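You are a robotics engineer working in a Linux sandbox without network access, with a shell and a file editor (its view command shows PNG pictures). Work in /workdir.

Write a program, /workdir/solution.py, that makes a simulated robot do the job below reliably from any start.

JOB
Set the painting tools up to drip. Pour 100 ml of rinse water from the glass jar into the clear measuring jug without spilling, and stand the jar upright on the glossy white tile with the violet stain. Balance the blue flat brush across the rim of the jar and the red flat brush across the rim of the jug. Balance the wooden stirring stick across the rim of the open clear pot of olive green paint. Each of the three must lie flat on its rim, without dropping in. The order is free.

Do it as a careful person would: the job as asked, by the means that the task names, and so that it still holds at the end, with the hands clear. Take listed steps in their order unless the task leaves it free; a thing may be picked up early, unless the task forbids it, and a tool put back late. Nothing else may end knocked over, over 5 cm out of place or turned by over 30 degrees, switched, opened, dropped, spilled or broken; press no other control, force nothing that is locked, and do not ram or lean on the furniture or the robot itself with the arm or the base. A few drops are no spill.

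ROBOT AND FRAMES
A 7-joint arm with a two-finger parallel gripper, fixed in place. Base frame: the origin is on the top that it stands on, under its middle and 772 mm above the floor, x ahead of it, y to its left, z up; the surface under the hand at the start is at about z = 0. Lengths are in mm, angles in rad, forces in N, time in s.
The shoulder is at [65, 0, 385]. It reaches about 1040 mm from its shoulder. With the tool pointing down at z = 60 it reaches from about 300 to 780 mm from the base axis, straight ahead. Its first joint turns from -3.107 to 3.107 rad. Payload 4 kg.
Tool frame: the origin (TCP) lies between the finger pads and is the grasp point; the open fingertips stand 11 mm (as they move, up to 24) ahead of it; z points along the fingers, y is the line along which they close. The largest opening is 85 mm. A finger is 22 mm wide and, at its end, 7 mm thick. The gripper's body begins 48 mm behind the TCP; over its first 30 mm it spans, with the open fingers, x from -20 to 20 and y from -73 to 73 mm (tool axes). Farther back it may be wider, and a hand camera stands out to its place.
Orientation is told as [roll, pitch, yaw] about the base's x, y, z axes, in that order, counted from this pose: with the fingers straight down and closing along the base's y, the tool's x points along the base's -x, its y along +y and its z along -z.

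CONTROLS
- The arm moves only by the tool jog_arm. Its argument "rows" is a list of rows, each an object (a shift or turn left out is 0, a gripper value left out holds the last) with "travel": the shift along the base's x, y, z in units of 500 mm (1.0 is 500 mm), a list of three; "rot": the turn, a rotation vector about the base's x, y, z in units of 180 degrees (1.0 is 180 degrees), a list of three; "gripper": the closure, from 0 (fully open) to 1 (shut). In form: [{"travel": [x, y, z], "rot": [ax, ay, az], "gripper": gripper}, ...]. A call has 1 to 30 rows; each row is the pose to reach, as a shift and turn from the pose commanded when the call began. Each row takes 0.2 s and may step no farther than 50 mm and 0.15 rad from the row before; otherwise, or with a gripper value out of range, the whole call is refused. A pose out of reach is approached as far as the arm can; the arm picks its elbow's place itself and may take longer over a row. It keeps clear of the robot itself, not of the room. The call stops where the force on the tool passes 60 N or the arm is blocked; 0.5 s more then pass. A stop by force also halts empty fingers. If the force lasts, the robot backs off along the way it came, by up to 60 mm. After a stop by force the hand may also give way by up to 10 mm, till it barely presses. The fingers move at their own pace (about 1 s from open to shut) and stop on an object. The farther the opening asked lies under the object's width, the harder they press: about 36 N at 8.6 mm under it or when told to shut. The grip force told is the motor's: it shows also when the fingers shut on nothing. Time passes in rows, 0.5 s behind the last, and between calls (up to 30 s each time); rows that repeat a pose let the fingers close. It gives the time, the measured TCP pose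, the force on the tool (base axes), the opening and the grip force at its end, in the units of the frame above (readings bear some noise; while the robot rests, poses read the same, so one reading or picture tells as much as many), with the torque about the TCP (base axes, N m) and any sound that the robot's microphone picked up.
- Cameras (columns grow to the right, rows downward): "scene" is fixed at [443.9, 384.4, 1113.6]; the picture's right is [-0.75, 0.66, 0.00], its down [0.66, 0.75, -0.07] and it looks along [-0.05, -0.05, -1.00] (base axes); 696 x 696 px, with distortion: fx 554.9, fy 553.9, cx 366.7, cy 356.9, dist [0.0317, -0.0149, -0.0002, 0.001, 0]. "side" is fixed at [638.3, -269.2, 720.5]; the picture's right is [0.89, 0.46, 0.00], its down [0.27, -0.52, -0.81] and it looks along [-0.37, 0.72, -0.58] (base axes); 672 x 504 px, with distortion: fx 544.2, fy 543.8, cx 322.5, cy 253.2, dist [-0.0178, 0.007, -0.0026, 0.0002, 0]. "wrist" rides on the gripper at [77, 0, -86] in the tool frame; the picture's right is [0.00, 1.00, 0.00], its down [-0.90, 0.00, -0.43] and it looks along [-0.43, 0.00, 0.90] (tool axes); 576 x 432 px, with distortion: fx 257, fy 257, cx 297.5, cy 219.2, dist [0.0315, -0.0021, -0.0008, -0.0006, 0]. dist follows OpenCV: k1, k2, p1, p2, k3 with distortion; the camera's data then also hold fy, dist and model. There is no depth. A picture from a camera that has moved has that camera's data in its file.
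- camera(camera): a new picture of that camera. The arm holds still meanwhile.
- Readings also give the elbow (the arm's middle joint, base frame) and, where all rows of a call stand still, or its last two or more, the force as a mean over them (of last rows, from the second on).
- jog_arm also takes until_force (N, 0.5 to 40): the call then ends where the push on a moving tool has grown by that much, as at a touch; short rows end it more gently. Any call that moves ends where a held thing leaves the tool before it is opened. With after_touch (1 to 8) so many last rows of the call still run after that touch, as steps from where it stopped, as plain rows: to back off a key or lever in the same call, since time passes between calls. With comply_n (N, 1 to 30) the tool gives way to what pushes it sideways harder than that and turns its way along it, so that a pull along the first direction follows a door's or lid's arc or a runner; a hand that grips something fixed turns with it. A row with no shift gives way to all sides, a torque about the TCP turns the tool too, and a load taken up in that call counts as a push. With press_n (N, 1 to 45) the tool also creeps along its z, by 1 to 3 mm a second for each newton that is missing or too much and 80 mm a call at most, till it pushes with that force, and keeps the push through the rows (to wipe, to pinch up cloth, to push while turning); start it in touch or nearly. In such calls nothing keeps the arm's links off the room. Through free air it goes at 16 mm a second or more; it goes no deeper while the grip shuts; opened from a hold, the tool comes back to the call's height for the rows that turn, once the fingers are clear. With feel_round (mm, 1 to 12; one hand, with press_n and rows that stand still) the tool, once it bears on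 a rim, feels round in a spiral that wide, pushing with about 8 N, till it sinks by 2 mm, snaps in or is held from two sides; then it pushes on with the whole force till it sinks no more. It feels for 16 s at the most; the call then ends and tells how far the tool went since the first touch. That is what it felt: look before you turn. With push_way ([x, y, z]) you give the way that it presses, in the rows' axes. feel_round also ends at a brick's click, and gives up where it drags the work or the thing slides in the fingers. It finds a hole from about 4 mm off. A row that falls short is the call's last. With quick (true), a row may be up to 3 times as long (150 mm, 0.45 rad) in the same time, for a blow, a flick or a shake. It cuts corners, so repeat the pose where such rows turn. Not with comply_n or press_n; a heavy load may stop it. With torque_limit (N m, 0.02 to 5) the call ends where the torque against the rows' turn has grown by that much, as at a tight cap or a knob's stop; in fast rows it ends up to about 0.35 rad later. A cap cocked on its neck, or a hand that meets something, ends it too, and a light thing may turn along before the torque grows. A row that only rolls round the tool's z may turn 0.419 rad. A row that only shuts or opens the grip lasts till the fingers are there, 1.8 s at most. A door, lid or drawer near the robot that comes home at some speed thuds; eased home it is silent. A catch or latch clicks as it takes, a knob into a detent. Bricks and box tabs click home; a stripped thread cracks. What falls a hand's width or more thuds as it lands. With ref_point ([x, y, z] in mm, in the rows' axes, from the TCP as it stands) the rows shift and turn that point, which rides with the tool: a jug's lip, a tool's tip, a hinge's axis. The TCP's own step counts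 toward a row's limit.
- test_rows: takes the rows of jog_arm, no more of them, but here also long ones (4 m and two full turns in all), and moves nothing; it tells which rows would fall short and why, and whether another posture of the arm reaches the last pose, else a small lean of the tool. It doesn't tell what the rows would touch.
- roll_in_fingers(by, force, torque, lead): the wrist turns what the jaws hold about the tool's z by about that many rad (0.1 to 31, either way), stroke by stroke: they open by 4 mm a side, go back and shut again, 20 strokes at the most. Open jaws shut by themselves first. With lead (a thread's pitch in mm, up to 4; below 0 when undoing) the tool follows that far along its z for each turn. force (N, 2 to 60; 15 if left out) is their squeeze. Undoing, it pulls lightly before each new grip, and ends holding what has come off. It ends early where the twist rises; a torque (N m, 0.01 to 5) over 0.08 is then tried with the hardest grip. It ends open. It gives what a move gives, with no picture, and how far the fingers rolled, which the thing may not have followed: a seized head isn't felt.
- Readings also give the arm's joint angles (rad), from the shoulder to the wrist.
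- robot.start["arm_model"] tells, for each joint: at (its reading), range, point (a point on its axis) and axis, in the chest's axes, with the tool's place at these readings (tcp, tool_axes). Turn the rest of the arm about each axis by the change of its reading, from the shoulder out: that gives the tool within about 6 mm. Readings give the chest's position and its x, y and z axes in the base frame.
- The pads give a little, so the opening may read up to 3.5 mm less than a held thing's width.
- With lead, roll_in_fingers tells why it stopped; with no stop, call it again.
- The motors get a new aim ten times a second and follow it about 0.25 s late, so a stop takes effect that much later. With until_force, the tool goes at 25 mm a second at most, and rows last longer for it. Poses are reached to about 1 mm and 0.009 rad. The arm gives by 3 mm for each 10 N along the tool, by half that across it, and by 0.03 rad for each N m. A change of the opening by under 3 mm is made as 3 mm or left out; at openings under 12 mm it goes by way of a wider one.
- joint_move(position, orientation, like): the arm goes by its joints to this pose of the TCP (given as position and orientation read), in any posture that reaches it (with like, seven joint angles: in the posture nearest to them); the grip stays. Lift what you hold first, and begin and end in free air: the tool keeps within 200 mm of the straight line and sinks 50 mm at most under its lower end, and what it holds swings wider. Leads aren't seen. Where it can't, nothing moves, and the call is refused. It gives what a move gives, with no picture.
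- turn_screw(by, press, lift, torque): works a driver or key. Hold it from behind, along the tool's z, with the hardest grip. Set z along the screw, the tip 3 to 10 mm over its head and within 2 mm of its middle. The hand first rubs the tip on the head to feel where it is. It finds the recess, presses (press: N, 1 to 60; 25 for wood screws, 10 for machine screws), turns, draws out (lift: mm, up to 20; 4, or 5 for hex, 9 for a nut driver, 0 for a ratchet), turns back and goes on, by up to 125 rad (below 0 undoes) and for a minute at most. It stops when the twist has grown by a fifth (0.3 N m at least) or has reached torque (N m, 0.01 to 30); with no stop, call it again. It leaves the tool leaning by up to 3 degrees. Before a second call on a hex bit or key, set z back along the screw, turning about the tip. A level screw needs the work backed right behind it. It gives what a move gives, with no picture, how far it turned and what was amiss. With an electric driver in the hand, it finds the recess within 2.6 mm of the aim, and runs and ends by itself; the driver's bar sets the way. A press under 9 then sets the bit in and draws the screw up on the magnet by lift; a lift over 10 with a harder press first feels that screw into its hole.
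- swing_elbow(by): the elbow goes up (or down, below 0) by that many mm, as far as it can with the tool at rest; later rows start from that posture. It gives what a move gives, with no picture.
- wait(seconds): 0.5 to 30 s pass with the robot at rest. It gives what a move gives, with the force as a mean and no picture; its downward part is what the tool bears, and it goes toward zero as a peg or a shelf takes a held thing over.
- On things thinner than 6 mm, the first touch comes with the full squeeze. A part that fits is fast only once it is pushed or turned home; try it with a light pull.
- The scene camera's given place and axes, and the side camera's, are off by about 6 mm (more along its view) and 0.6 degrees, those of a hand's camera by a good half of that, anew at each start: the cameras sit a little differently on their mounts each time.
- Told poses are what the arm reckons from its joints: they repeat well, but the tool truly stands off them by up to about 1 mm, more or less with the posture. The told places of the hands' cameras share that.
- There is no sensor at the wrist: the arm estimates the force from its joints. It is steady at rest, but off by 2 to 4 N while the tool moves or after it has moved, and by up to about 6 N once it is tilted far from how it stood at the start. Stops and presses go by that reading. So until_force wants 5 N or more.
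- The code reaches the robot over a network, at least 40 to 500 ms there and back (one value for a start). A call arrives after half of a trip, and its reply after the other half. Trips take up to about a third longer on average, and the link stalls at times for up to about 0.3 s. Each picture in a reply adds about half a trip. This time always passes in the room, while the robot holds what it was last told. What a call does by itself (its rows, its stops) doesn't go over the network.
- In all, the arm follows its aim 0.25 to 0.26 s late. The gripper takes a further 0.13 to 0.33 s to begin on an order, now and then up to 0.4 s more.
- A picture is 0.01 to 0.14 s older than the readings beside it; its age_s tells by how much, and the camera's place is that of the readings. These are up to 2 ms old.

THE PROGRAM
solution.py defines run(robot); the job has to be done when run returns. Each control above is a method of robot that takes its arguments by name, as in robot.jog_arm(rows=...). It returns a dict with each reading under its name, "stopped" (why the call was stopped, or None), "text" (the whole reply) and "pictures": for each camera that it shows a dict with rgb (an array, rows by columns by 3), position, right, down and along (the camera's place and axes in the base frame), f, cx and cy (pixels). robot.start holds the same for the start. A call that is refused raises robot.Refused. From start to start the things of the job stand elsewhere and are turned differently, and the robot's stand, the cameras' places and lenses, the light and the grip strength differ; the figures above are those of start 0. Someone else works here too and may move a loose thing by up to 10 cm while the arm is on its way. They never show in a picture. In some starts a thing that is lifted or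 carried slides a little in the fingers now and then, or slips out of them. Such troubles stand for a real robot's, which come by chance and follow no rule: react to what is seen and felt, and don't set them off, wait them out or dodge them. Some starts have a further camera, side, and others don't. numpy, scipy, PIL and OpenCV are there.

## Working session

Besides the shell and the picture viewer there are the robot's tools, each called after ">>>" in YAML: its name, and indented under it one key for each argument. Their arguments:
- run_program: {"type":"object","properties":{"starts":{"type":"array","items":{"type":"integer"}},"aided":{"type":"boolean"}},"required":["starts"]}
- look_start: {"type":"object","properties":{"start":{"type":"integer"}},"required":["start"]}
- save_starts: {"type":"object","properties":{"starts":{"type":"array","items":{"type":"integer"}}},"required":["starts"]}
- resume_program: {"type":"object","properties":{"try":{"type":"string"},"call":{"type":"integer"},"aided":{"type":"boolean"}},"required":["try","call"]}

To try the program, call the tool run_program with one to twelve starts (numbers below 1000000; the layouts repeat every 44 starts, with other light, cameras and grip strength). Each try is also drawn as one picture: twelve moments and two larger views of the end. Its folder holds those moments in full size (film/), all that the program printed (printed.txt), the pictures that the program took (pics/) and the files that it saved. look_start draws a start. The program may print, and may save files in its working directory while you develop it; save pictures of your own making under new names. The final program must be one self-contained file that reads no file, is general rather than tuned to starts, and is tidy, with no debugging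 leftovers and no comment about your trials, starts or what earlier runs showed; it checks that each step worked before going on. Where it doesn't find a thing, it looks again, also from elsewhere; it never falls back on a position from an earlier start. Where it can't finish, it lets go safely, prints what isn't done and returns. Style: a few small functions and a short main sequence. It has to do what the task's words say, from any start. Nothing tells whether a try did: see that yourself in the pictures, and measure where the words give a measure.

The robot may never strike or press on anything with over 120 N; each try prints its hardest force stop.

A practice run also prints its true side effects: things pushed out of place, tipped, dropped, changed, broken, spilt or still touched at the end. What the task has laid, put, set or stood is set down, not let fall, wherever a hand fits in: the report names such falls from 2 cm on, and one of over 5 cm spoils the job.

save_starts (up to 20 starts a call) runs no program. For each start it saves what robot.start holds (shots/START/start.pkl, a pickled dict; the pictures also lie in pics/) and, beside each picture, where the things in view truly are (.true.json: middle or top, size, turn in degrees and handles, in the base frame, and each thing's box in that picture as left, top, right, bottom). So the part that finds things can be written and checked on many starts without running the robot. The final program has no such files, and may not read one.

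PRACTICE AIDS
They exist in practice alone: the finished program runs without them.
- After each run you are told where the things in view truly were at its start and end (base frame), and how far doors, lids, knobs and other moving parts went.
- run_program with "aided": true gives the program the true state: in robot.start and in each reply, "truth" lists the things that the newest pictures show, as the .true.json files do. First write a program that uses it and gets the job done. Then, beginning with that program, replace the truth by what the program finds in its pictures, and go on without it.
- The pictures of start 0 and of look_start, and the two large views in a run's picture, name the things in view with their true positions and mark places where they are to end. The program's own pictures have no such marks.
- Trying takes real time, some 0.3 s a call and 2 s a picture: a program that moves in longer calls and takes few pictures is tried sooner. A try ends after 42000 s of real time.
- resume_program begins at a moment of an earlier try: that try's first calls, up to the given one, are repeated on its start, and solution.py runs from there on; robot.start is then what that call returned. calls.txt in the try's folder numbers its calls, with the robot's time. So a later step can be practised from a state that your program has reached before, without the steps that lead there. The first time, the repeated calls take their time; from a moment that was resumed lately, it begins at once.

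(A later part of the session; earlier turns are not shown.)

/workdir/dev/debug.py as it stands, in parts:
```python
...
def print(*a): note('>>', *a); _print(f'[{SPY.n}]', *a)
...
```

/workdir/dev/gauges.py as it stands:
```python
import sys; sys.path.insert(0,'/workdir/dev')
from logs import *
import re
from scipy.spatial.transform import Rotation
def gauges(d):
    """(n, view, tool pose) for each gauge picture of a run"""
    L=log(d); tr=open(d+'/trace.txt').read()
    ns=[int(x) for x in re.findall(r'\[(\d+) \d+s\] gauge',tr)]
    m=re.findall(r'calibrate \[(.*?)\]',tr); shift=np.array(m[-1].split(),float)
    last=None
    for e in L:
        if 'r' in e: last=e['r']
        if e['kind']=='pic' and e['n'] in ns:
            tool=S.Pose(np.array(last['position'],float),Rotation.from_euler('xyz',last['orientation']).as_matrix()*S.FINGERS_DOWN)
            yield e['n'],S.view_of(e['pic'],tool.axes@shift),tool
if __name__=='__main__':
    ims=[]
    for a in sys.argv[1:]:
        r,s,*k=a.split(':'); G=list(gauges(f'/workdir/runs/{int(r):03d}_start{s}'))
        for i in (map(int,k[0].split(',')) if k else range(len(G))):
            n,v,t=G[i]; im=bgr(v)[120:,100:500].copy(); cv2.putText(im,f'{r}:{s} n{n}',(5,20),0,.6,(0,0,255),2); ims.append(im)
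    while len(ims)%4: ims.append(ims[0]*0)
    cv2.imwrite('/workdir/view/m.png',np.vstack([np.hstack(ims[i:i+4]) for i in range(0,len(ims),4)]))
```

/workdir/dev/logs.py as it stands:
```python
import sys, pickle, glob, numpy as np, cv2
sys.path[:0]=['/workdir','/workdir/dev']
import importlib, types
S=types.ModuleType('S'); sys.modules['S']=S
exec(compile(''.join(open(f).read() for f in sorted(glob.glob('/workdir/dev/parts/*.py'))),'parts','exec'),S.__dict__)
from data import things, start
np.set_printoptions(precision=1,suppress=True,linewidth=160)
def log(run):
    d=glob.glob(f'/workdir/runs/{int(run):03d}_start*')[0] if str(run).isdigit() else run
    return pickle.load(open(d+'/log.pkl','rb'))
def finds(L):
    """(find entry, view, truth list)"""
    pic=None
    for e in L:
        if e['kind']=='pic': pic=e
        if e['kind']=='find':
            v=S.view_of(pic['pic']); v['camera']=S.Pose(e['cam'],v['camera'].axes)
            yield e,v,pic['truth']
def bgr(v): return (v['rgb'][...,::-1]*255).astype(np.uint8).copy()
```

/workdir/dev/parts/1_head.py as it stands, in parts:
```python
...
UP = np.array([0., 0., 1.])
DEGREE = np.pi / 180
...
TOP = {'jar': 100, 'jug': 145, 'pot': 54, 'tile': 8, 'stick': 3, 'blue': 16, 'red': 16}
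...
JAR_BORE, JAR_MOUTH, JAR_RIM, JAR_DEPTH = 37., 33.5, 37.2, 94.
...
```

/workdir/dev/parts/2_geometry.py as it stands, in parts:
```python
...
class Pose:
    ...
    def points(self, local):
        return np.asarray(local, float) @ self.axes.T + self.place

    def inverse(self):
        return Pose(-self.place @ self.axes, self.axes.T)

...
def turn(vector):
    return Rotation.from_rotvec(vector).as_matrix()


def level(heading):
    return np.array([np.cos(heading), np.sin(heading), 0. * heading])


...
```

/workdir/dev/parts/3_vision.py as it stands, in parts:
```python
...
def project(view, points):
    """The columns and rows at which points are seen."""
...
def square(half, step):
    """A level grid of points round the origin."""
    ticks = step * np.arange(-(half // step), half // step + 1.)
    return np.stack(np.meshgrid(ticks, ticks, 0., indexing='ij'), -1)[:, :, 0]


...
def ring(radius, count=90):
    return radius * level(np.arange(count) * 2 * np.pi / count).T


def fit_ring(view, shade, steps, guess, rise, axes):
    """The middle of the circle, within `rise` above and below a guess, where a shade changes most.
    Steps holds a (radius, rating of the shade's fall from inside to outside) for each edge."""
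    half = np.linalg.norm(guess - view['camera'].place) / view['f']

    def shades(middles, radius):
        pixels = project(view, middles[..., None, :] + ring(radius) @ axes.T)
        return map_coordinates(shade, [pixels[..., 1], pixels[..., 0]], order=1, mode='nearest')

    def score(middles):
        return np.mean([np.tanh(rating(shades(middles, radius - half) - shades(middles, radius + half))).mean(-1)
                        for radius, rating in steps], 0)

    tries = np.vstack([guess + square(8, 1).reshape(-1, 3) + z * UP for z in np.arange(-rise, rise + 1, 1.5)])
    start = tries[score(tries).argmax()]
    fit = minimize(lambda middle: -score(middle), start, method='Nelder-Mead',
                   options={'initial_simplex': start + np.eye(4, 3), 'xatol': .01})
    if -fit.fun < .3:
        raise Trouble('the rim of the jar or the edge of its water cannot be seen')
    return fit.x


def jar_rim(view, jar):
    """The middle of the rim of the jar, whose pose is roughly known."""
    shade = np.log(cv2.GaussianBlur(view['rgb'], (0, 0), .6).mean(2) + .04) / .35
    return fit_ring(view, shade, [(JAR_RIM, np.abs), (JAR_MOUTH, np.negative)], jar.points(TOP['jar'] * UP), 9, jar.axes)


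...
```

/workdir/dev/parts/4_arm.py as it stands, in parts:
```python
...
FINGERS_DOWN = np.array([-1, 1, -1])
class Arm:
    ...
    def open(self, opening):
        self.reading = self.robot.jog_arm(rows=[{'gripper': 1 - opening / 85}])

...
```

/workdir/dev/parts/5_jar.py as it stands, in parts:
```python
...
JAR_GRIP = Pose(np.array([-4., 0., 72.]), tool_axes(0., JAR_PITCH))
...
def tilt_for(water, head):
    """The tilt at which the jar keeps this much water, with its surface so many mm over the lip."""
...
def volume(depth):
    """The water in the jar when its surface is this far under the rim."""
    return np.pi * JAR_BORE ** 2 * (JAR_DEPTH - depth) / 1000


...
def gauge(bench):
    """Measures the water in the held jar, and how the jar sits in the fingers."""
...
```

View /workdir/view/m.png

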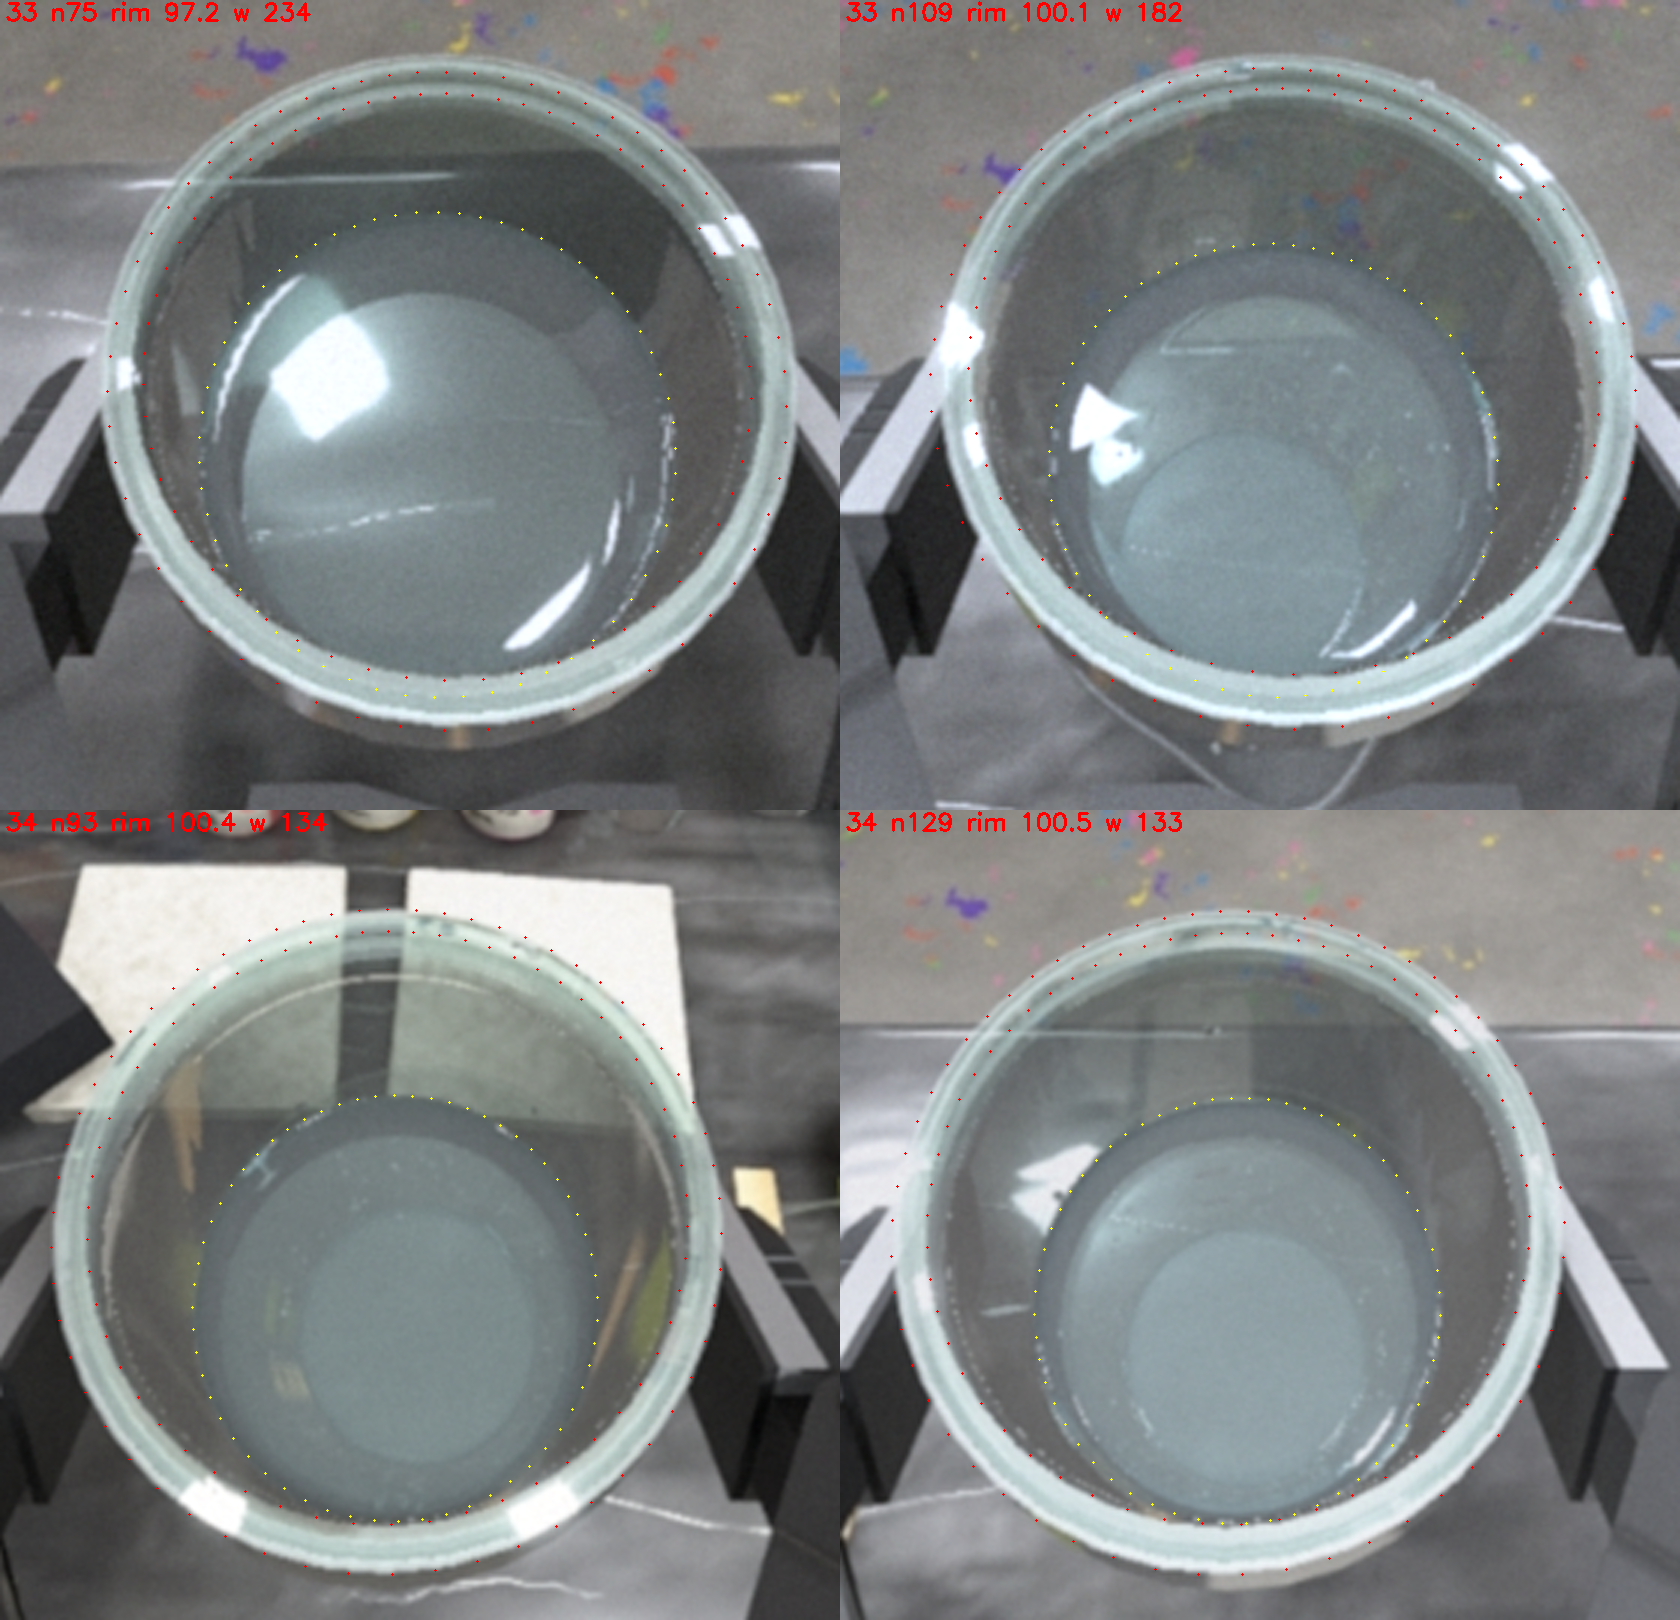

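```bash
cd /workdir/dev; cat > t_unwrap.py <<'E'
from gauges import *
from S import *
G=[]
for d in sorted(glob.glob('/workdir/runs/01[123]_start*')):
    try: g=list(gauges(d))
    except Exception as e: print(d,e); continue
    print(d,len(g)); G+=[(d[14:],)+x for x in g]
pickle.dump([(d,n,{k:(x.place,x.axes) if k=='camera' else x for k,x in v.items()},(t.place,t.axes)) for d,n,v,t in G],open('gauge.pkl','wb'))
rows=[]
for d,n,v,t in G[::max(1,len(G)//16)][:16]:
    rim=jar_rim(v,t@JAR_GRIP.inverse())
    a=np.linspace(0,2*np.pi,700)+t.heading; rr=np.linspace(27,43,96)
    pts=rim+rr[:,None,None]*level(a).T[None]
    im=cv2.remap(bgr(v),project(v,pts),None,cv2.INTER_LINEAR)
    for r in (JAR_MOUTH,JAR_RIM): im[int((r-27)/16*95),::12]=(0,0,255)
    cv2.putText(im,f'{d} {n}',(2,10),0,.4,(0,255,255)); rows.append(im)
cv2.imwrite('/workdir/view/m.png',np.hstack([np.vstack(rows[:8]),np.vstack(rows[8:16])]))
E
python t_unwrap.py
```

```text
/workdir/runs/011_start0 [Errno 2] No such file or directory: '/workdir/runs/011_start0/trace.txt'
/workdir/runs/011_start1 [Errno 2] No such file or directory: '/workdir/runs/011_start1/trace.txt'
/workdir/runs/011_start20 [Errno 2] No such file or directory: '/workdir/runs/011_start20/log.pkl'
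/workdir/runs/011_start22 [Errno 2] No such file or directory: '/workdir/runs/011_start22/trace.txt'
/workdir/runs/011_start3 [Errno 2] No such file or directory: '/workdir/runs/011_start3/trace.txt'
/workdir/runs/011_start34 [Errno 2] No such file or directory: '/workdir/runs/011_start34/trace.txt'
/workdir/runs/012_start0 0
/workdir/runs/012_start1 0
/workdir/runs/012_start20 0
/workdir/runs/012_start22 0
/workdir/runs/012_start3 0
/workdir/runs/012_start34 0
/workdir/runs/013_start0 2
/workdir/runs/013_start1 5
/workdir/runs/013_start20 4
/workdir/runs/013_start22 6
/workdir/runs/013_start3 5
/workdir/runs/013_start33 9
/workdir/runs/013_start34 16
/workdir/runs/013_start7 8
```

View /workdir/view/m.png

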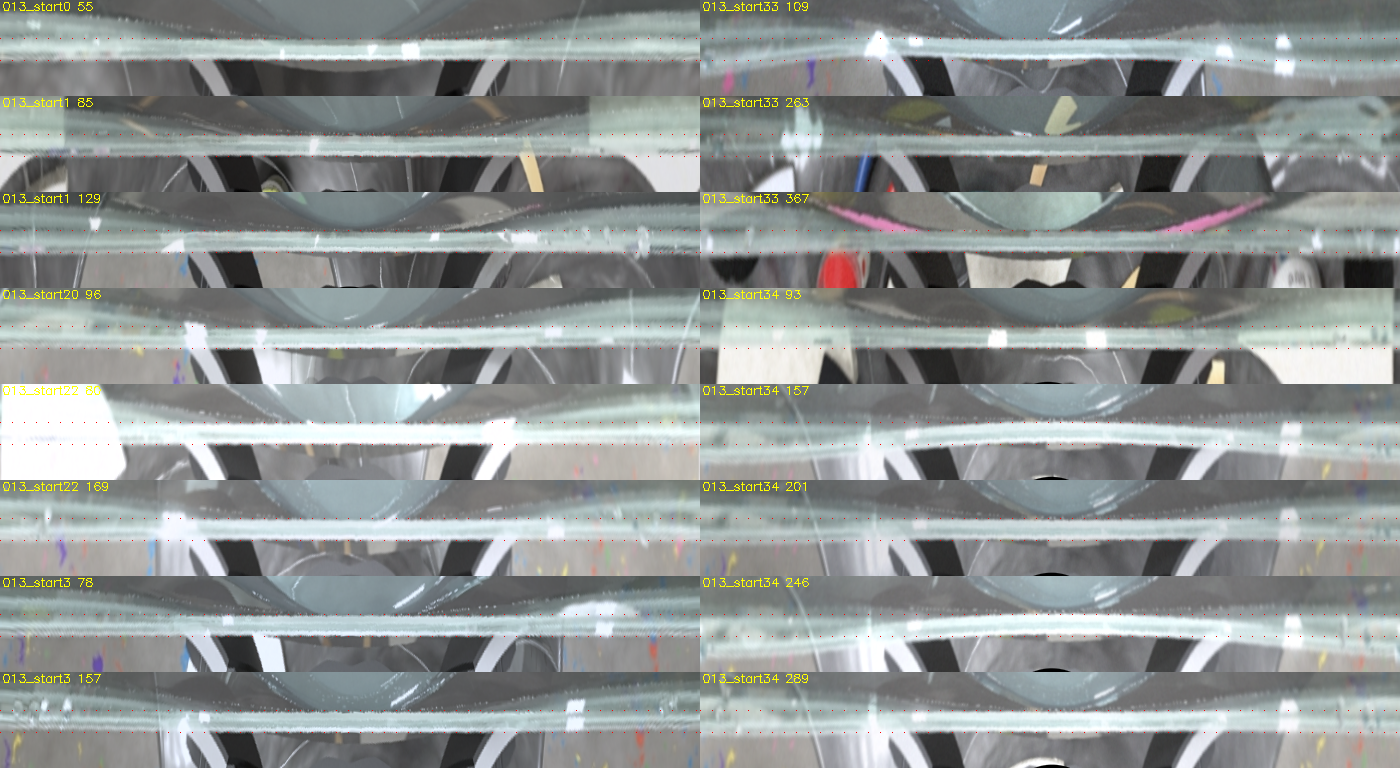

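```bash
cd /workdir/dev; cat > g2.py <<'E'
from logs import *
from S import *
import S
def load():
    return [(d,n,dict(v,camera=Pose(*v['camera'])),Pose(*t)) for d,n,v,t in pickle.load(open('/workdir/dev/gauge.pkl','rb'))]
def fit_ring(view, shade, steps, guess, rise, axes, widths=(3,1)):
    pixel = np.linalg.norm(guess - view['camera'].place) / view['f']
    def shades(middles, radius):
        pixels = project(view, middles[..., None, :] + ring(radius) @ axes.T)
        return map_coordinates(shade, [pixels[..., 1], pixels[..., 0]], order=1, mode='nearest')
    def misfit(middles, half):
        return -np.mean([np.tanh(rating(shades(middles, radius - half) - shades(middles, radius + half))).mean(-1) for radius, rating in steps], 0)
    tries = np.vstack([guess + square(8, 1).reshape(-1, 3) + z * UP for z in np.arange(-rise, rise + 1, 1.5)])
    best = tries[misfit(tries,widths[0]*pixel).argmin()]
    for w in widths:
        fit = minimize(misfit, best, w*pixel, 'Nelder-Mead', options={'initial_simplex': best + np.eye(4, 3)*w/3, 'xatol': .01}); best=fit.x
    return best,-fit.fun
def jar_rim(view, jar):
    shade = np.log(cv2.GaussianBlur(view['rgb'], (0, 0), .6).mean(2) + .04) / .35
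    return fit_ring(view, shade, [(JAR_RIM, np.abs), (JAR_MOUTH, np.negative)], jar.points(TOP['jar'] * UP), 9, jar.axes)
def water_surface(view, rim):
    red, green, blue = cv2.split(cv2.GaussianBlur(view['rgb'], (0, 0), .8) + .04)
    return fit_ring(view, np.log((green + blue) / red) / .06, [(JAR_BORE, np.positive)], rim - 57 * UP, 33, np.eye(3))
if __name__=='__main__':
    G=load(); rows=[]
    for i,(d,n,v,t) in enumerate(G):
        jar=t@JAR_GRIP.inverse(); rim,s=jar_rim(v,jar); w,s2=water_surface(v,rim)
        ax=jar.inverse().axes@(rim-w)
        print(d,n,'rim',jar.inverse().points(rim),'%.2f'%s,'water %.1f %.2f'%(volume(np.linalg.norm(rim-w)),s2),'lean',np.degrees(ax[:2]/ax[2]))
        if i%3==0:
            a=np.linspace(0,2*np.pi,350)+t.heading; rr=np.linspace(25,45,80)
            px=project(v,w+rr[:,None,None]*level(a).T[None])
            im=cv2.remap(bgr(v),px,None,cv2.INTER_LINEAR)
            red, green, blue = cv2.split(cv2.GaussianBlur(v['rgb'], (0, 0), .8) + .04)
            c=cv2.remap(np.log(blue/red),px,None,cv2.INTER_LINEAR); c=cv2.cvtColor(np.uint8(np.clip(60+c*900,0,255)),cv2.COLOR_GRAY2BGR)
            im=np.hstack([im,c]); im[int(12/20*79),::12]=(0,0,255); cv2.putText(im,f'{d} {n}',(2,10),0,.4,(0,255,255)); rows.append(im)
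    cv2.imwrite('/workdir/view/m.png',np.hstack([np.vstack(rows[:9]),np.vstack(rows[9:18])]))
E
python g2.py
```

```text
013_start0 55 rim [-0.1 -0.1 99.8] 0.67 water 227.1 0.37 lean [ 2.5 -0.3]
013_start0 58 rim [ 0.3 -0.2 99.9] 0.64 water 220.6 0.37 lean [ 0.6 -0.2]
013_start1 82 rim [  0.    0.8 100.1] 0.64 water 218.3 0.48 lean [-1.2 -0.4]
013_start1 85 rim [ 0.1  1.  99.8] 0.61 water 216.9 0.48 lean [-1.1 -0.4]
013_start1 99 rim [ 1.   0.7 99.8] 0.59 water 217.2 0.40 lean [-1.5 -0.4]
013_start1 114 rim [ 0.9  0.8 99.8] 0.59 water 132.4 0.51 lean [-0.3 -0.5]
013_start1 129 rim [ 0.6  0.7 99.9] 0.64 water 123.5 0.51 lean [-0.3 -0.5]
013_start20 77 rim [  0.3   1.  100.5] 0.56 water 225.1 0.37 lean [1.3 0.2]
013_start20 80 rim [  0.3   1.4 100.1] 0.54 water 202.8 0.32 lean [-3.2  1.1]
013_start20 96 rim [ 0.3  1.4 99.9] 0.53 water 222.3 0.40 lean [1.1 0.2]
013_start20 113 rim [ -0.8   0.1 100.6] 0.62 water 204.1 0.34 lean [-2.2 -1.3]
013_start22 77 rim [ -0.3  -2.6 101.2] 0.58 water 217.9 0.38 lean [-0.1 -0.7]
013_start22 80 rim [  0.2  -2.1 100.8] 0.47 water 216.9 0.39 lean [-0.2 -0.7]
013_start22 115 rim [ 0.7 -2.  97.1] 0.40 water 151.1 0.45 lean [-0.  -0.4]
013_start22 150 rim [ 0.9 -2.2 97.1] 0.39 water 143.4 0.46 lean [-0.2 -0.5]
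013_start22 169 rim [  1.   -1.8 101.2] 0.50 water 127.2 0.44 lean [ 0.7 -0.3]
013_start22 188 rim [ 0.8 -2.1 97.2] 0.39 water 139.1 0.46 lean [-0.  -0.4]
013_start3 75 rim [  0.4  -1.6 100.5] 0.64 water 226.9 0.42 lean [2.  0.2]
013_start3 78 rim [ 0.2 -1.5 97.5] 0.50 water 238.8 0.46 lean [0.7 0.5]
013_start3 105 rim [-0.2 -1.4 97.2] 0.52 water 158.6 0.42 lean [0.6 0.4]
013_start3 142 rim [  0.4  -1.3 100.5] 0.58 water 136.9 0.43 lean [1.4 0.2]
013_start3 157 rim [-0.2 -1.3 97. ] 0.53 water 140.9 0.40 lean [-0.3  0.3]
013_start33 75 rim [  0.6  -1.3 100.6] 0.58 water 219.5 0.37 lean [ 0.1 -0.1]
013_start33 78 rim [  0.4  -1.3 100.3] 0.56 water 222.0 0.36 lean [ 1.  -0.2]
013_start33 109 rim [  0.3  -1.4 100.5] 0.54 water 182.8 0.38 lean [ 0.5 -0.2]
013_start33 143 rim [-0.  -1.1 97.3] 0.45 water 196.8 0.40 lean [-0.3 -0.2]
013_start33 185 rim [-0.2 -0.9 97.2] 0.42 water 194.9 0.35 lean [-0.2 -0.2]
013_start33 263 rim [  0.1  -1.  100.7] 0.50 water 180.0 0.37 lean [ 0.3 -0.3]
013_start33 286 rim [-0.5 -0.9 97. ] 0.44 water 167.4 0.36 lean [-0.1 -0.2]
013_start33 309 rim [ -0.   -0.9 100.4] 0.53 water 147.2 0.39 lean [ 0.3 -0.2]
013_start33 367 rim [  0.4   0.1 100. ] 0.54 water 142.2 0.57 lean [-1.   0.1]
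013_start34 75 rim [  1.   -1.6 100.6] 0.64 water 218.5 0.40 lean [-1.3 -0.4]
013_start34 78 rim [  0.6  -1.4 100.6] 0.62 water 215.5 0.42 lean [-1.5 -1.1]
013_start34 93 rim [  0.6  -0.9 100.4] 0.57 water 133.6 0.55 lean [-0.1 -0.4]
013_start34 129 rim [ 1.5 -0.8 97.4] 0.44 water 145.9 0.52 lean [-0.4 -0.3]
013_start34 143 rim [ 1.5 -1.  97.3] 0.44 water 145.9 0.51 lean [-0.3 -0.2]
013_start34 157 rim [ 1.3 -1.3 97.6] 0.44 water 145.9 0.51 lean [-0.4 -0.2]
013_start34 173 rim [ 1.3 -1.1 97.4] 0.44 water 145.4 0.51 lean [-0.4 -0.2]
013_start34 187 rim [ 1.  -1.  97.5] 0.44 water 145.8 0.52 lean [-0.3 -0.2]
013_start34 201 rim [ 1.3 -1.1 97.7] 0.44 water 144.9 0.52 lean [-0.4 -0.2]
013_start34 215 rim [ 1.5 -1.1 97.1] 0.45 water 145.9 0.52 lean [-0.4 -0.2]
013_start34 230 rim [ 1.1 -0.9 97.2] 0.45 water 141.4 0.52 lean [-0.4 -0.1]
013_start34 246 rim [ 1.3 -1.2 97.5] 0.44 water 140.6 0.53 lean [-0.4 -0.2]
013_start34 260 rim [ 1.3 -1.3 97.4] 0.44 water 140.2 0.52 lean [-0.3 -0.2]
013_start34 274 rim [ 1.2 -1.1 97.5] 0.45 water 139.9 0.52 lean [-0.4 -0.2]
013_start34 289 rim [ 1.2 -0.7 97.5] 0.44 water 139.7 0.53 lean [-0.2 -0.1]
013_start34 303 rim [ 1.4 -1.2 97.5] 0.44 water 138.5 0.54 lean [-0.4 -0.1]
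013_start7 75 rim [  0.    0.1 101.2] 0.58 water 218.5 0.61 lean [-0.1  0. ]
013_start7 78 rim [ -0.1   0.1 100.8] 0.54 water 218.1 0.62 lean [-0.   0.1]
013_start7 105 rim [-0.2  0.7 97.6] 0.38 water 151.7 0.63 lean [0.3 0.6]
013_start7 120 rim [-0.5 -0.4 98.2] 0.41 water 140.4 0.61 lean [ 0.1 -0.1]
013_start7 134 rim [-0.4  1.  96.4] 0.41 water 148.7 0.62 lean [0.1 1. ]
013_start7 148 rim [-0.9 -0.3 98.1] 0.42 water 140.9 0.62 lean [ 0.1 -0. ]
013_start7 164 rim [-0.3 -0.3 98.2] 0.43 water 140.8 0.62 lean [0. 0.]
013_start7 179 rim [  0.1  -0.2 100.6] 0.53 water 125.0 0.61 lean [0.5 0. ]
```

View /workdir/view/m.png

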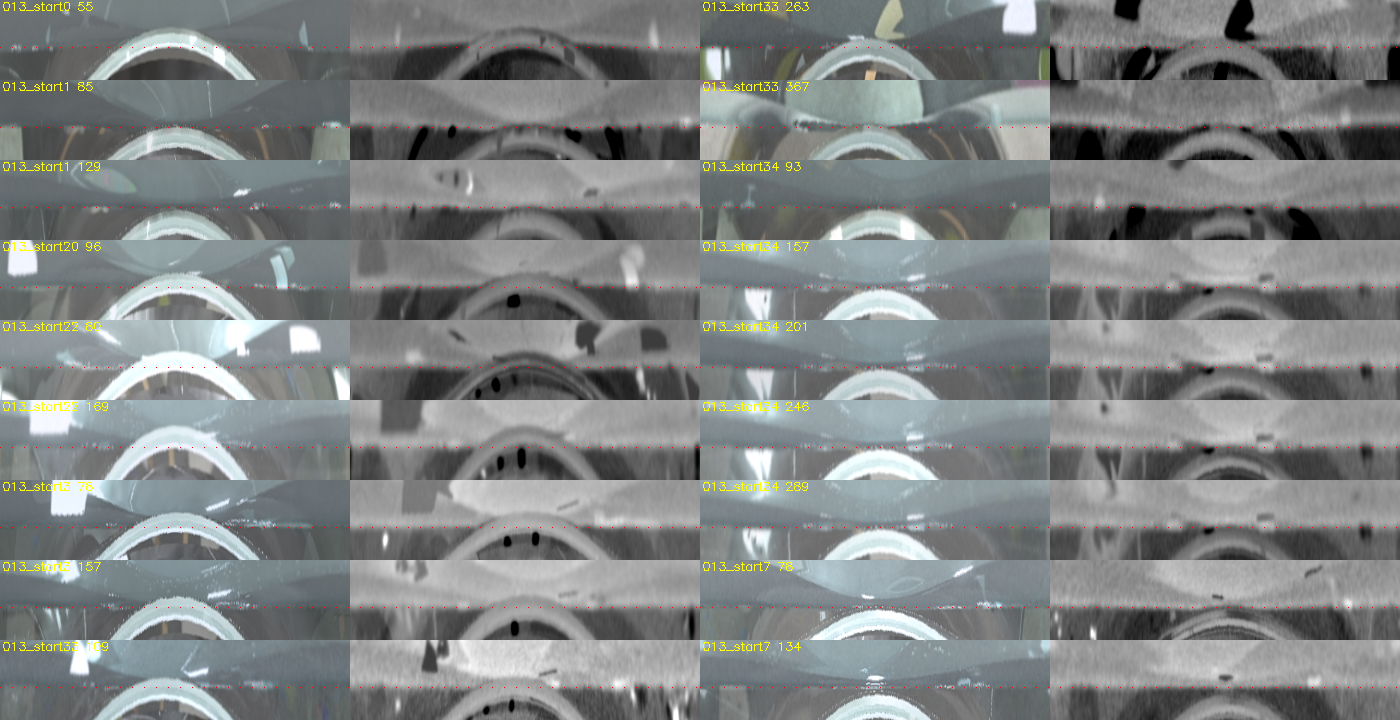

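```bash
cd /workdir/dev; cat > g3.py <<'E'
from g2 import *
import time
def fit_ring(view, shade, steps, guess, rise, axes, half):
    half = half*np.linalg.norm(guess - view['camera'].place) / view['f']
    def shades(middles, radius):
        pixels = project(view, middles[..., None, :] + ring(radius) @ axes.T)
        return map_coordinates(shade, [pixels[..., 1], pixels[..., 0]], order=1, mode='nearest')
    def misfit(middles):
        return -np.nanmean([np.tanh(rating(shades(middles, radius - half) - shades(middles, radius + half))) for radius, rating in steps], (0,-1))
    layers = [guess + square(8, 1).reshape(-1, 3) + z * UP for z in np.arange(-rise, rise + 1, 1.5)]
    starts = sorted((layer[misfit(layer).argmin()] for layer in layers), key=misfit)[:8]
    fit = min((minimize(misfit, start, method='Nelder-Mead', options={'initial_simplex': start + np.eye(4, 3)/2, 'xatol': .02}) for start in starts), key=lambda f:f.fun)
    return fit.x,-fit.fun
def jar_rim(view, jar):
    shade = np.log(cv2.GaussianBlur(view['rgb'], (0, 0), .6).mean(2) + .04) / .35
    return fit_ring(view, shade, [(JAR_RIM, np.abs), (JAR_MOUTH, np.negative)], jar.points(TOP['jar'] * UP), 9, jar.axes,1)
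def water_surface(view, rim, g=.5, half=1.5, k=.06, blur=.8):
    red, green, blue = cv2.split(cv2.GaussianBlur(view['rgb'], (0, 0), blur) + .04)
    shade=np.log((g*green + (1-g)*blue) / red) / k
    mouth=cv2.fillPoly(np.zeros(shade.shape,np.uint8),[np.int32(project(view,rim+ring(JAR_MOUTH-1.5)))],1)
    return fit_ring(view, np.where(mouth,shade,np.nan), [(JAR_BORE, lambda d:np.nan_to_num(d,nan=NANV))], rim - 57 * UP, 33, np.eye(3),half)
NANV=.3
if __name__=='__main__':
    G=load(); R=[]
    for i,(d,n,v,t) in enumerate(G):
        if '34' in d and 140<n<280: continue
        jar=t@JAR_GRIP.inverse(); t0=time.time(); rim,s=jar_rim(v,jar); t1=time.time()-t0
        out=''
        for kw in (dict(),dict(g=0),dict(g=0,half=2.5,k=.1),dict(g=0,half=1,k=.03)):
            w,s2=water_surface(v,rim,**kw); ax=jar.inverse().axes@(rim-w)
            out+=' | %.1f %.2f %s'%(volume(np.linalg.norm(rim-w)),s2,np.degrees(ax[:2]/ax[2]))
        print(d[9:],n,jar.inverse().points(rim),'%.2f %.1fs'%(s,t1),out,flush=True)
E
python g3.py 2>&1 | grep -v Warn
```

```text
0 55 [-0.1 -0.1 99.8] 0.67 0.3s  | 221.0 0.51 [-0.  -0.1] | 220.7 0.57 [-0.1 -0.1] | 216.9 0.50 [-1.  -0.1] | 219.3 0.65 [-0.6 -0.2]
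0 58 [ 0.3 -0.2 99.9] 0.64 0.2s  | 219.4 0.52 [-0.1 -0. ] | 219.3 0.58 [-0.1 -0. ] | 221.7 0.52 [ 0.4 -0. ] | 218.8 0.66 [-0.6 -0.2]
1 82 [  0.    0.8 100.1] 0.64 0.2s  | 218.6 0.56 [-0.4 -0.5] | 217.3 0.62 [-0.5 -0.4] | 219.5 0.55 [-0.4 -0.4] | 216.7 0.70 [-0.9 -0.5]
1 85 [ 0.1  1.  99.8] 0.61 0.2s  | 218.1 0.59 [-0.5 -0.4] | 217.9 0.67 [-0.5 -0.4] | 219.2 0.60 [-0.3 -0.4] | 216.2 0.75 [-0.9 -0.4]
1 99 [ 1.   0.7 99.8] 0.59 0.2s  | 219.3 0.55 [ 0.  -0.5] | 219.0 0.61 [ 0.  -0.5] | 218.3 0.54 [-0.5 -0.3] | 215.9 0.70 [-0.4 -0.6]
1 114 [ 0.9  0.8 99.7] 0.59 0.3s  | 134.2 0.55 [ 0.  -0.6] | 134.2 0.62 [ 0.1 -0.6] | 135.4 0.55 [-0.  -0.6] | 131.6 0.72 [-0.3 -0.6]
1 129 [ 0.6  0.7 99.9] 0.64 0.2s  | 126.3 0.56 [ 0.2 -0.5] | 122.8 0.62 [-0.3 -0.7] | 124.1 0.56 [-0.3 -0.6] | 123.1 0.72 [-0.1 -0.5]
20 77 [  0.3   1.  100.5] 0.56 0.2s  | 219.6 0.50 [-0.1  0.1] | 219.6 0.58 [-0.   0.1] | 223.0 0.51 [ 0.5 -0. ] | 218.5 0.67 [-0.3  0.2]
20 80 [  0.3   1.4 100.1] 0.54 0.3s  | 220.7 0.51 [0.4 0.4] | 220.3 0.58 [0.4 0.4] | 219.2 0.52 [0.  0.5] | 217.1 0.65 [-0.3  0.4]
20 96 [ 0.3  1.4 99.9] 0.53 0.3s  | 217.9 0.55 [-0.6  0. ] | 219.4 0.60 [0.1 0.2] | 217.6 0.54 [-0.7  0.1] | 217.5 0.69 [-0.4  0.1]
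20 113 [ -0.8   0.1 100.6] 0.62 0.2s  | 220.4 0.50 [0.5 0.5] | 220.3 0.56 [0.5 0.5] | 219.1 0.49 [0.1 0.3] | 221.6 0.64 [0.9 0.5]
22 77 [ -0.3  -2.6 101.2] 0.58 0.3s  | 218.5 0.45 [ 0.1 -0.6] | 217.7 0.51 [ 0.1 -0.6] | 222.3 0.45 [ 0.9 -0.4] | 217.7 0.60 [ 0.3 -0.8]
22 80 [  0.2  -2.1 100.8] 0.47 0.2s  | 217.6 0.48 [ 0.  -0.7] | 220.1 0.54 [ 0.9 -0.8] | 218.9 0.48 [ 0.3 -0.6] | 216.0 0.62 [ 0.1 -0.9]
22 115 [  1.   -1.9 100.7] 0.50 0.3s  | 136.1 0.53 [ 0.4 -0.5] | 136.0 0.60 [ 0.4 -0.5] | 136.4 0.54 [ 0.3 -0.4] | 133.8 0.68 [ 0.3 -0.3]
22 150 [  1.3  -2.2 100.5] 0.48 0.3s  | 131.6 0.53 [ 0.6 -0.5] | 131.0 0.59 [ 0.6 -0.4] | 130.4 0.54 [ 0.3 -0.4] | 125.3 0.67 [-0.2 -0.5]
22 169 [  1.   -1.8 101.2] 0.50 0.2s  | 129.2 0.52 [ 0.9 -0.4] | 122.9 0.59 [ 0.1 -0.4] | 126.4 0.53 [ 0.5 -0.3] | 124.1 0.67 [ 0.3 -0.4]
22 188 [  1.2  -2.1 100.7] 0.49 0.3s  | 125.1 0.52 [ 0.5 -0.6] | 124.3 0.59 [ 0.4 -0.5] | 126.1 0.53 [ 0.5 -0.4] | 122.4 0.67 [ 0.2 -0.4]
3 75 [  0.4  -1.6 100.5] 0.64 0.2s  | 219.9 0.56 [0.2 0.3] | 219.5 0.61 [0.3 0.3] | 219.7 0.54 [ 0.  -0.2] | 216.1 0.69 [-0.6  0.1]
3 78 [  0.5  -1.4 100.6] 0.58 0.2s  | 223.0 0.57 [0.6 0.7] | 221.9 0.63 [0.5 0.6] | 222.5 0.55 [0.4 0.2] | 219.2 0.71 [-0.1  0.5]
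3 105 [  0.2  -1.5 100.4] 0.59 0.2s  | 139.3 0.57 [0.2 0.2] | 139.2 0.63 [0.2 0.2] | 142.6 0.55 [0.3 0.2] | 141.0 0.72 [0.4 0.3]
3 142 [  0.4  -1.3 100.5] 0.58 0.2s  | 130.6 0.57 [0.3 0.2] | 130.1 0.62 [0.3 0.2] | 129.0 0.55 [-0.1  0.3] | 125.6 0.71 [-0.2  0.2]
3 157 [  0.1  -1.4 100.2] 0.58 0.2s  | 129.6 0.56 [0.4 0.2] | 128.5 0.61 [0.4 0.2] | 126.0 0.54 [-0.2  0.3] | 124.7 0.70 [-0.1  0.3]
33 75 [  0.6  -1.3 100.6] 0.58 0.2s  | 220.6 0.54 [ 0.5 -0.2] | 216.8 0.60 [-0.4  0. ] | 219.8 0.53 [ 0.1 -0.2] | 217.0 0.68 [-0.2  0. ]
33 78 [  0.4  -1.3 100.3] 0.56 0.2s  | 219.9 0.53 [ 0.4 -0.1] | 217.3 0.60 [-0.3 -0.1] | 217.0 0.54 [0.1 0. ] | 217.0 0.69 [-0.1 -0.2]
33 109 [  0.3  -1.4 100.5] 0.54 0.3s  | 185.1 0.53 [ 0.8 -0.2] | 184.6 0.60 [ 1.  -0.2] | 183.2 0.54 [ 0.6 -0.3] | 179.8 0.67 [ 0.  -0.2]
33 143 [  0.5  -1.  100.7] 0.54 0.3s  | 184.0 0.57 [ 0.8 -0.2] | 183.3 0.63 [ 0.9 -0.2] | 182.9 0.58 [ 0.4 -0.3] | 182.0 0.71 [ 0.6 -0.2]
33 185 [  0.3  -0.9 100.5] 0.54 0.3s  | 180.4 0.52 [ 0.5 -0.3] | 180.4 0.59 [ 0.5 -0.3] | 183.2 0.52 [ 0.7 -0.4] | 181.4 0.66 [ 0.8 -0.2]
33 263 [  0.1  -1.  100.7] 0.50 0.2s  | 182.1 0.53 [ 0.7 -0.3] | 181.0 0.58 [ 0.6 -0.3] | 180.5 0.51 [ 0.3 -0.1] | 181.1 0.66 [ 0.8 -0.5]
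33 286 [  0.   -0.9 100.4] 0.54 0.2s  | 152.4 0.51 [ 0.4 -0.1] | 152.2 0.59 [ 0.5 -0.1] | 152.5 0.53 [ 0.2 -0.3] | 150.5 0.67 [ 0.3 -0.4]
33 309 [  0.   -0.9 100.4] 0.53 0.2s  | 148.3 0.53 [ 0.4 -0.3] | 146.1 0.61 [ 0.3 -0.4] | 147.1 0.55 [ 0.2 -0.2] | 146.4 0.70 [ 0.4 -0.3]
33 367 [  0.4   0.1 100. ] 0.54 0.2s  | 146.8 0.69 [0.1 0.1] | 146.8 0.72 [0.1 0.1] | 150.3 0.66 [ 0.4 -0.1] | 144.5 0.77 [-0.4  0.1]
34 75 [  1.   -1.6 100.6] 0.64 0.2s  | 220.7 0.54 [ 0.1 -0.2] | 220.5 0.61 [ 0.2 -0.2] | 216.6 0.55 [-0.8 -0.3] | 217.9 0.69 [-0.5 -0.3]
34 78 [  0.6  -1.4 100.6] 0.62 0.2s  | 221.4 0.53 [ 0.6 -0.8] | 217.9 0.60 [ 0.1 -0.4] | 215.2 0.54 [-0.6 -0.5] | 218.7 0.67 [ 0.1 -0.9]
34 93 [  0.6  -0.9 100.5] 0.57 0.2s  | 134.4 0.59 [ 0.  -0.3] | 134.2 0.67 [ 0.  -0.4] | 137.3 0.61 [ 0.4 -0.3] | 135.4 0.75 [ 0.2 -0.4]
34 129 [  2.1  -0.8 100.5] 0.49 0.3s  | 136.1 0.57 [ 0.7 -0.1] | 135.6 0.64 [ 0.7 -0.2] | 135.4 0.57 [ 0.7 -0.4] | 134.8 0.74 [ 0.7 -0.2]
34 289 [  1.8  -0.7 100.4] 0.48 0.2s  | 130.6 0.58 [ 0.8 -0. ] | 129.9 0.65 [ 0.8 -0.1] | 130.4 0.58 [ 0.7 -0.1] | 130.2 0.74 [ 0.8 -0.1]
34 303 [  1.9  -1.1 100.4] 0.49 0.2s  | 129.8 0.58 [ 0.6 -0.1] | 129.2 0.64 [ 0.7 -0.1] | 127.2 0.57 [ 0.3 -0.2] | 126.2 0.74 [ 0.2 -0.1]
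7 75 [  0.    0.1 101.2] 0.58 0.2s  | 218.6 0.63 [0. 0.] | 217.9 0.69 [0.1 0.2] | 217.0 0.60 [-0.5 -0. ] | 216.7 0.78 [-0.   0.1]
7 78 [ -0.1   0.1 100.8] 0.54 0.2s  | 217.8 0.64 [0.  0.1] | 217.3 0.71 [0.  0.1] | 217.6 0.62 [ 0.  -0.1] | 216.8 0.80 [-0.   0.1]
7 105 [  0.2   0.1 101.1] 0.51 0.3s  | 136.0 0.65 [ 0.4 -0.1] | 135.7 0.71 [ 0.4 -0. ] | 137.4 0.62 [ 0.4 -0. ] | 134.0 0.80 [ 0.3 -0.1]
7 120 [ -0.   -0.3 100.8] 0.52 0.2s  | 126.9 0.64 [ 0.1 -0.1] | 126.3 0.71 [ 0.1 -0.1] | 126.0 0.62 [-0.  -0.1] | 126.4 0.80 [ 0.3 -0. ]
7 134 [  0.1   0.  100.9] 0.53 0.3s  | 129.1 0.65 [0.3 0. ] | 126.6 0.70 [ 0.  -0.1] | 126.3 0.62 [-0.1 -0. ] | 127.3 0.80 [0.2 0. ]
7 148 [ -0.3  -0.3 100.7] 0.52 0.3s  | 129.2 0.65 [ 0.3 -0. ] | 128.7 0.71 [ 0.3 -0. ] | 126.4 0.62 [-0.  0.] | 127.0 0.81 [0.3 0.2]
7 164 [  0.2  -0.3 100.8] 0.53 0.2s  | 128.6 0.65 [ 0.3 -0. ] | 126.7 0.71 [ 0.2 -0. ] | 125.5 0.62 [-0.1 -0. ] | 127.0 0.81 [0.3 0. ]
7 179 [  0.1  -0.2 100.6] 0.53 0.3s  | 125.4 0.64 [0.5 0. ] | 125.3 0.70 [0.5 0. ] | 123.7 0.61 [0.2 0.1] | 121.7 0.79 [0.2 0. ]
```

```bash
cd /workdir/dev; cat > t_flow.py <<'E'
from g3 import *
import g3,os
from scipy.optimize import least_squares
if not os.path.exists('waters.pkl'):
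    W={}
    for d,n,v,t in load():
        rim,s=jar_rim(v,t@JAR_GRIP.inverse())
        W[d,n]=np.mean([volume(np.linalg.norm(rim-water_surface(v,rim,**kw)[0])) for kw in (dict(g=0),dict(g=0,half=1,k=.03),dict(g=0,half=2,k=.08))])
    pickle.dump(W,open('waters.pkl','wb'))
W=pickle.load(open('waters.pkl','rb')); P=[]
for d in sorted({k[0] for k in W}):
    L=log('/workdir/runs/'+d); last=None
    for e in L:
        if 'r' not in e: continue
        if e['kind']=='jog_arm' and len(e['kw']['rows'])>=9 and 73<e['r']['finger_gap']<83 and not e['r']['stopped']:
            A=Rotation.from_euler('xyz',last['orientation']).as_matrix()*FINGERS_DOWN
            tl=[np.arccos((turn(np.array(r['rot'])*np.pi)@A@JAR_GRIP.axes.T)[2,2]) for r in [dict(rot=[0,0,0])]+e['kw']['rows']]
            if max(tl)>1:
                b=[w for (dd,n),w in W.items() if dd==d and n<e['n']]; a=[w for (dd,n),w in W.items() if dd==d and n>e['n']]
                dur=e['r']['time']-last['time']
                if a: P.append((d,e['n'],np.array(tl),b[-1],a[0],dur))
        last=e['r']
across=np.linspace(-1,1,101); wt=np.sqrt(1-across**2)
hs=np.linspace(-10,25,141)
def head(V,t):
    dep=np.clip((JAR_MOUTH-JAR_BORE*across)*np.tan(t)-hs[:,None]/np.cos(t),0,JAR_DEPTH)
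    return np.interp(V,volume((dep*wt).sum(1)/wt.sum()),hs)
def sim(tl,V,h0,k,p=1.5):
    for t in np.interp(np.arange(0,len(tl)-1,.25),np.arange(len(tl)),tl): V-=.05*k*max(head(V,t)-h0,0)**p
    return V
if __name__=='__main__':
  for p in (1.5,2.):
    f=least_squares(lambda x:[sim(tl,b,*x,p)-a for d,n,tl,b,a,_ in P],[2.9,10],loss='soft_l1',diff_step=.01); print(p,f.x.round(3).tolist(),f.cost)
  for d,n,tl,b,a,dur in P: print(d,n,len(tl),'%.1fs max %.1f  %.1f -> %.1f sim %.1f head after %.2f'%(dur,np.degrees(tl.max()),b,a,sim(tl,b,*f.x,p),head(a,tl.max())))
E
python t_flow.py 2>&1 | grep -v Warn
```

```text
1.5 [2.596, 2.845] 18.903766043814027
2.0 [1.603, 0.836] 18.57863472391181
013_start1 111 19 6.2s max 71.2  217.9 -> 133.0 sim 133.8 head after 6.74
013_start1 126 14 5.7s max 69.2  133.0 -> 123.9 sim 128.1 head after 3.49
013_start22 112 19 6.4s max 71.0  217.5 -> 135.6 sim 135.3 head after 6.90
013_start22 147 14 5.6s max 69.7  135.6 -> 128.7 sim 128.1 head after 4.61
013_start22 166 13 5.5s max 69.4  128.7 -> 125.0 sim 125.0 head after 3.82
013_start22 185 13 5.3s max 68.7  125.0 -> 124.8 sim 123.9 head after 3.06
013_start3 102 19 5.9s max 70.7  221.5 -> 140.8 sim 137.3 head after 7.39
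013_start3 139 14 5.2s max 70.6  140.8 -> 128.2 sim 126.8 head after 5.42
013_start3 154 13 5.5s max 69.7  128.2 -> 126.8 sim 124.0 head after 4.35
013_start33 106 19 5.9s max 63.6  217.8 -> 182.8 sim 182.2 head after 6.43
013_start33 283 16 5.6s max 67.2  181.1 -> 151.9 sim 154.4 head after 5.63
013_start33 306 14 5.5s max 66.2  151.9 -> 146.1 sim 147.4 head after 3.84
013_start34 90 19 6.1s max 71.2  217.6 -> 134.3 sim 134.1 head after 6.87
013_start34 199 10 4.4s max 58.4  135.6 -> 135.2 sim 135.6 head after -5.60
013_start34 227 14 5.3s max 69.4  136.2 -> 130.2 sim 129.3 head after 4.57
013_start34 242 10 3.9s max 57.9  130.2 -> 129.7 sim 130.2 head after -6.99
013_start34 258 10 4.6s max 58.0  129.7 -> 129.4 sim 129.7 head after -6.98
013_start34 272 10 4.5s max 57.8  129.4 -> 130.9 sim 129.4 head after -6.93
013_start34 286 13 5.1s max 68.1  130.9 -> 129.8 sim 129.2 head after 3.25
013_start34 301 10 4.5s max 58.1  129.8 -> 127.9 sim 129.8 head after -7.10
013_start7 102 19 6.2s max 70.8  217.5 -> 134.8 sim 136.7 head after 6.56
013_start7 117 14 5.3s max 69.5  134.8 -> 126.1 sim 128.3 head after 4.04
013_start7 132 10 4.5s max 59.2  126.1 -> 127.0 sim 126.1 head after -6.10
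013_start7 146 10 5.2s max 59.0  127.0 -> 127.7 sim 127.0 head after -6.19
013_start7 160 10 4.3s max 57.3  127.7 -> 126.8 sim 127.7 head after -8.10
013_start7 176 13 5.5s max 69.0  126.8 -> 123.5 sim 124.6 head after 3.22
```

```bash
cd /workdir/dev; cat > t_flow2.py <<'E'
from t_flow import *
for hold in (3,6,9):
  for V,A in ((220,100),(170,100),(270,100),(160,40),(140,20),(130,10),(126,6)):
    def prof(end):
        st=tilt_for(V,2.9)-10*DEGREE
        return np.array([*np.arange(end,st,-2.5*DEGREE)[::-1],*[end]*hold,*end-np.arange(1,6)*7*DEGREE])
    end=brentq(lambda e:sim(prof(e),V,2.6,2.85)-(V-A),tilt_for(V,2.6),1.56)
    print(hold,V,A,'end %.1f head %.2f'%(np.degrees(end),head(V-A,end)),'ml/deg %.1f'%(sim(prof(end),V,2.6,2.85)-sim(prof(end+DEGREE),V,2.6,2.85)),'k+20%%: %.1f'%(sim(prof(end),V,2.6,3.4)-V+A),len(prof(end)))
E
python t_flow2.py
```

```text
3 220 100 end 73.5 head 6.89 ml/deg 6.2 k+20%: -4.7 20
3 170 100 end 81.7 head 6.44 ml/deg 5.4 k+20%: -4.0 20
3 270 100 end 66.1 head 7.09 ml/deg 6.8 k+20%: -5.0 20
3 160 40 end 72.7 head 6.16 ml/deg 5.5 k+20%: -3.2 16
3 140 20 end 71.9 head 5.41 ml/deg 4.8 k+20%: -2.0 15
3 130 10 end 71.1 head 4.69 ml/deg 4.0 k+20%: -1.2 14
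3 126 6 end 70.6 head 4.22 ml/deg 3.5 k+20%: -0.8 13
6 220 100 end 71.7 head 5.28 ml/deg 6.3 k+20%: -3.5 22
6 170 100 end 80.1 head 4.96 ml/deg 5.4 k+20%: -2.9 23
6 270 100 end 64.4 head 5.42 ml/deg 6.9 k+20%: -3.8 23
6 160 40 end 71.2 head 4.80 ml/deg 5.8 k+20%: -2.4 19
6 140 20 end 70.7 head 4.32 ml/deg 5.3 k+20%: -1.6 17
6 130 10 end 70.3 head 3.86 ml/deg 4.7 k+20%: -1.0 17
6 126 6 end 70.0 head 3.58 ml/deg 4.3 k+20%: -0.7 16
9 220 100 end 70.8 head 4.43 ml/deg 6.3 k+20%: -2.6 25
9 170 100 end 79.2 head 4.18 ml/deg 5.3 k+20%: -2.1 25
9 270 100 end 63.5 head 4.54 ml/deg 7.0 k+20%: -2.9 25
9 160 40 end 70.5 head 4.11 ml/deg 6.0 k+20%: -1.9 21
9 140 20 end 70.2 head 3.79 ml/deg 5.6 k+20%: -1.3 20
9 130 10 end 69.9 head 3.49 ml/deg 5.2 k+20%: -0.8 19
9 126 6 end 69.7 head 3.29 ml/deg 4.8 k+20%: -0.6 19
```

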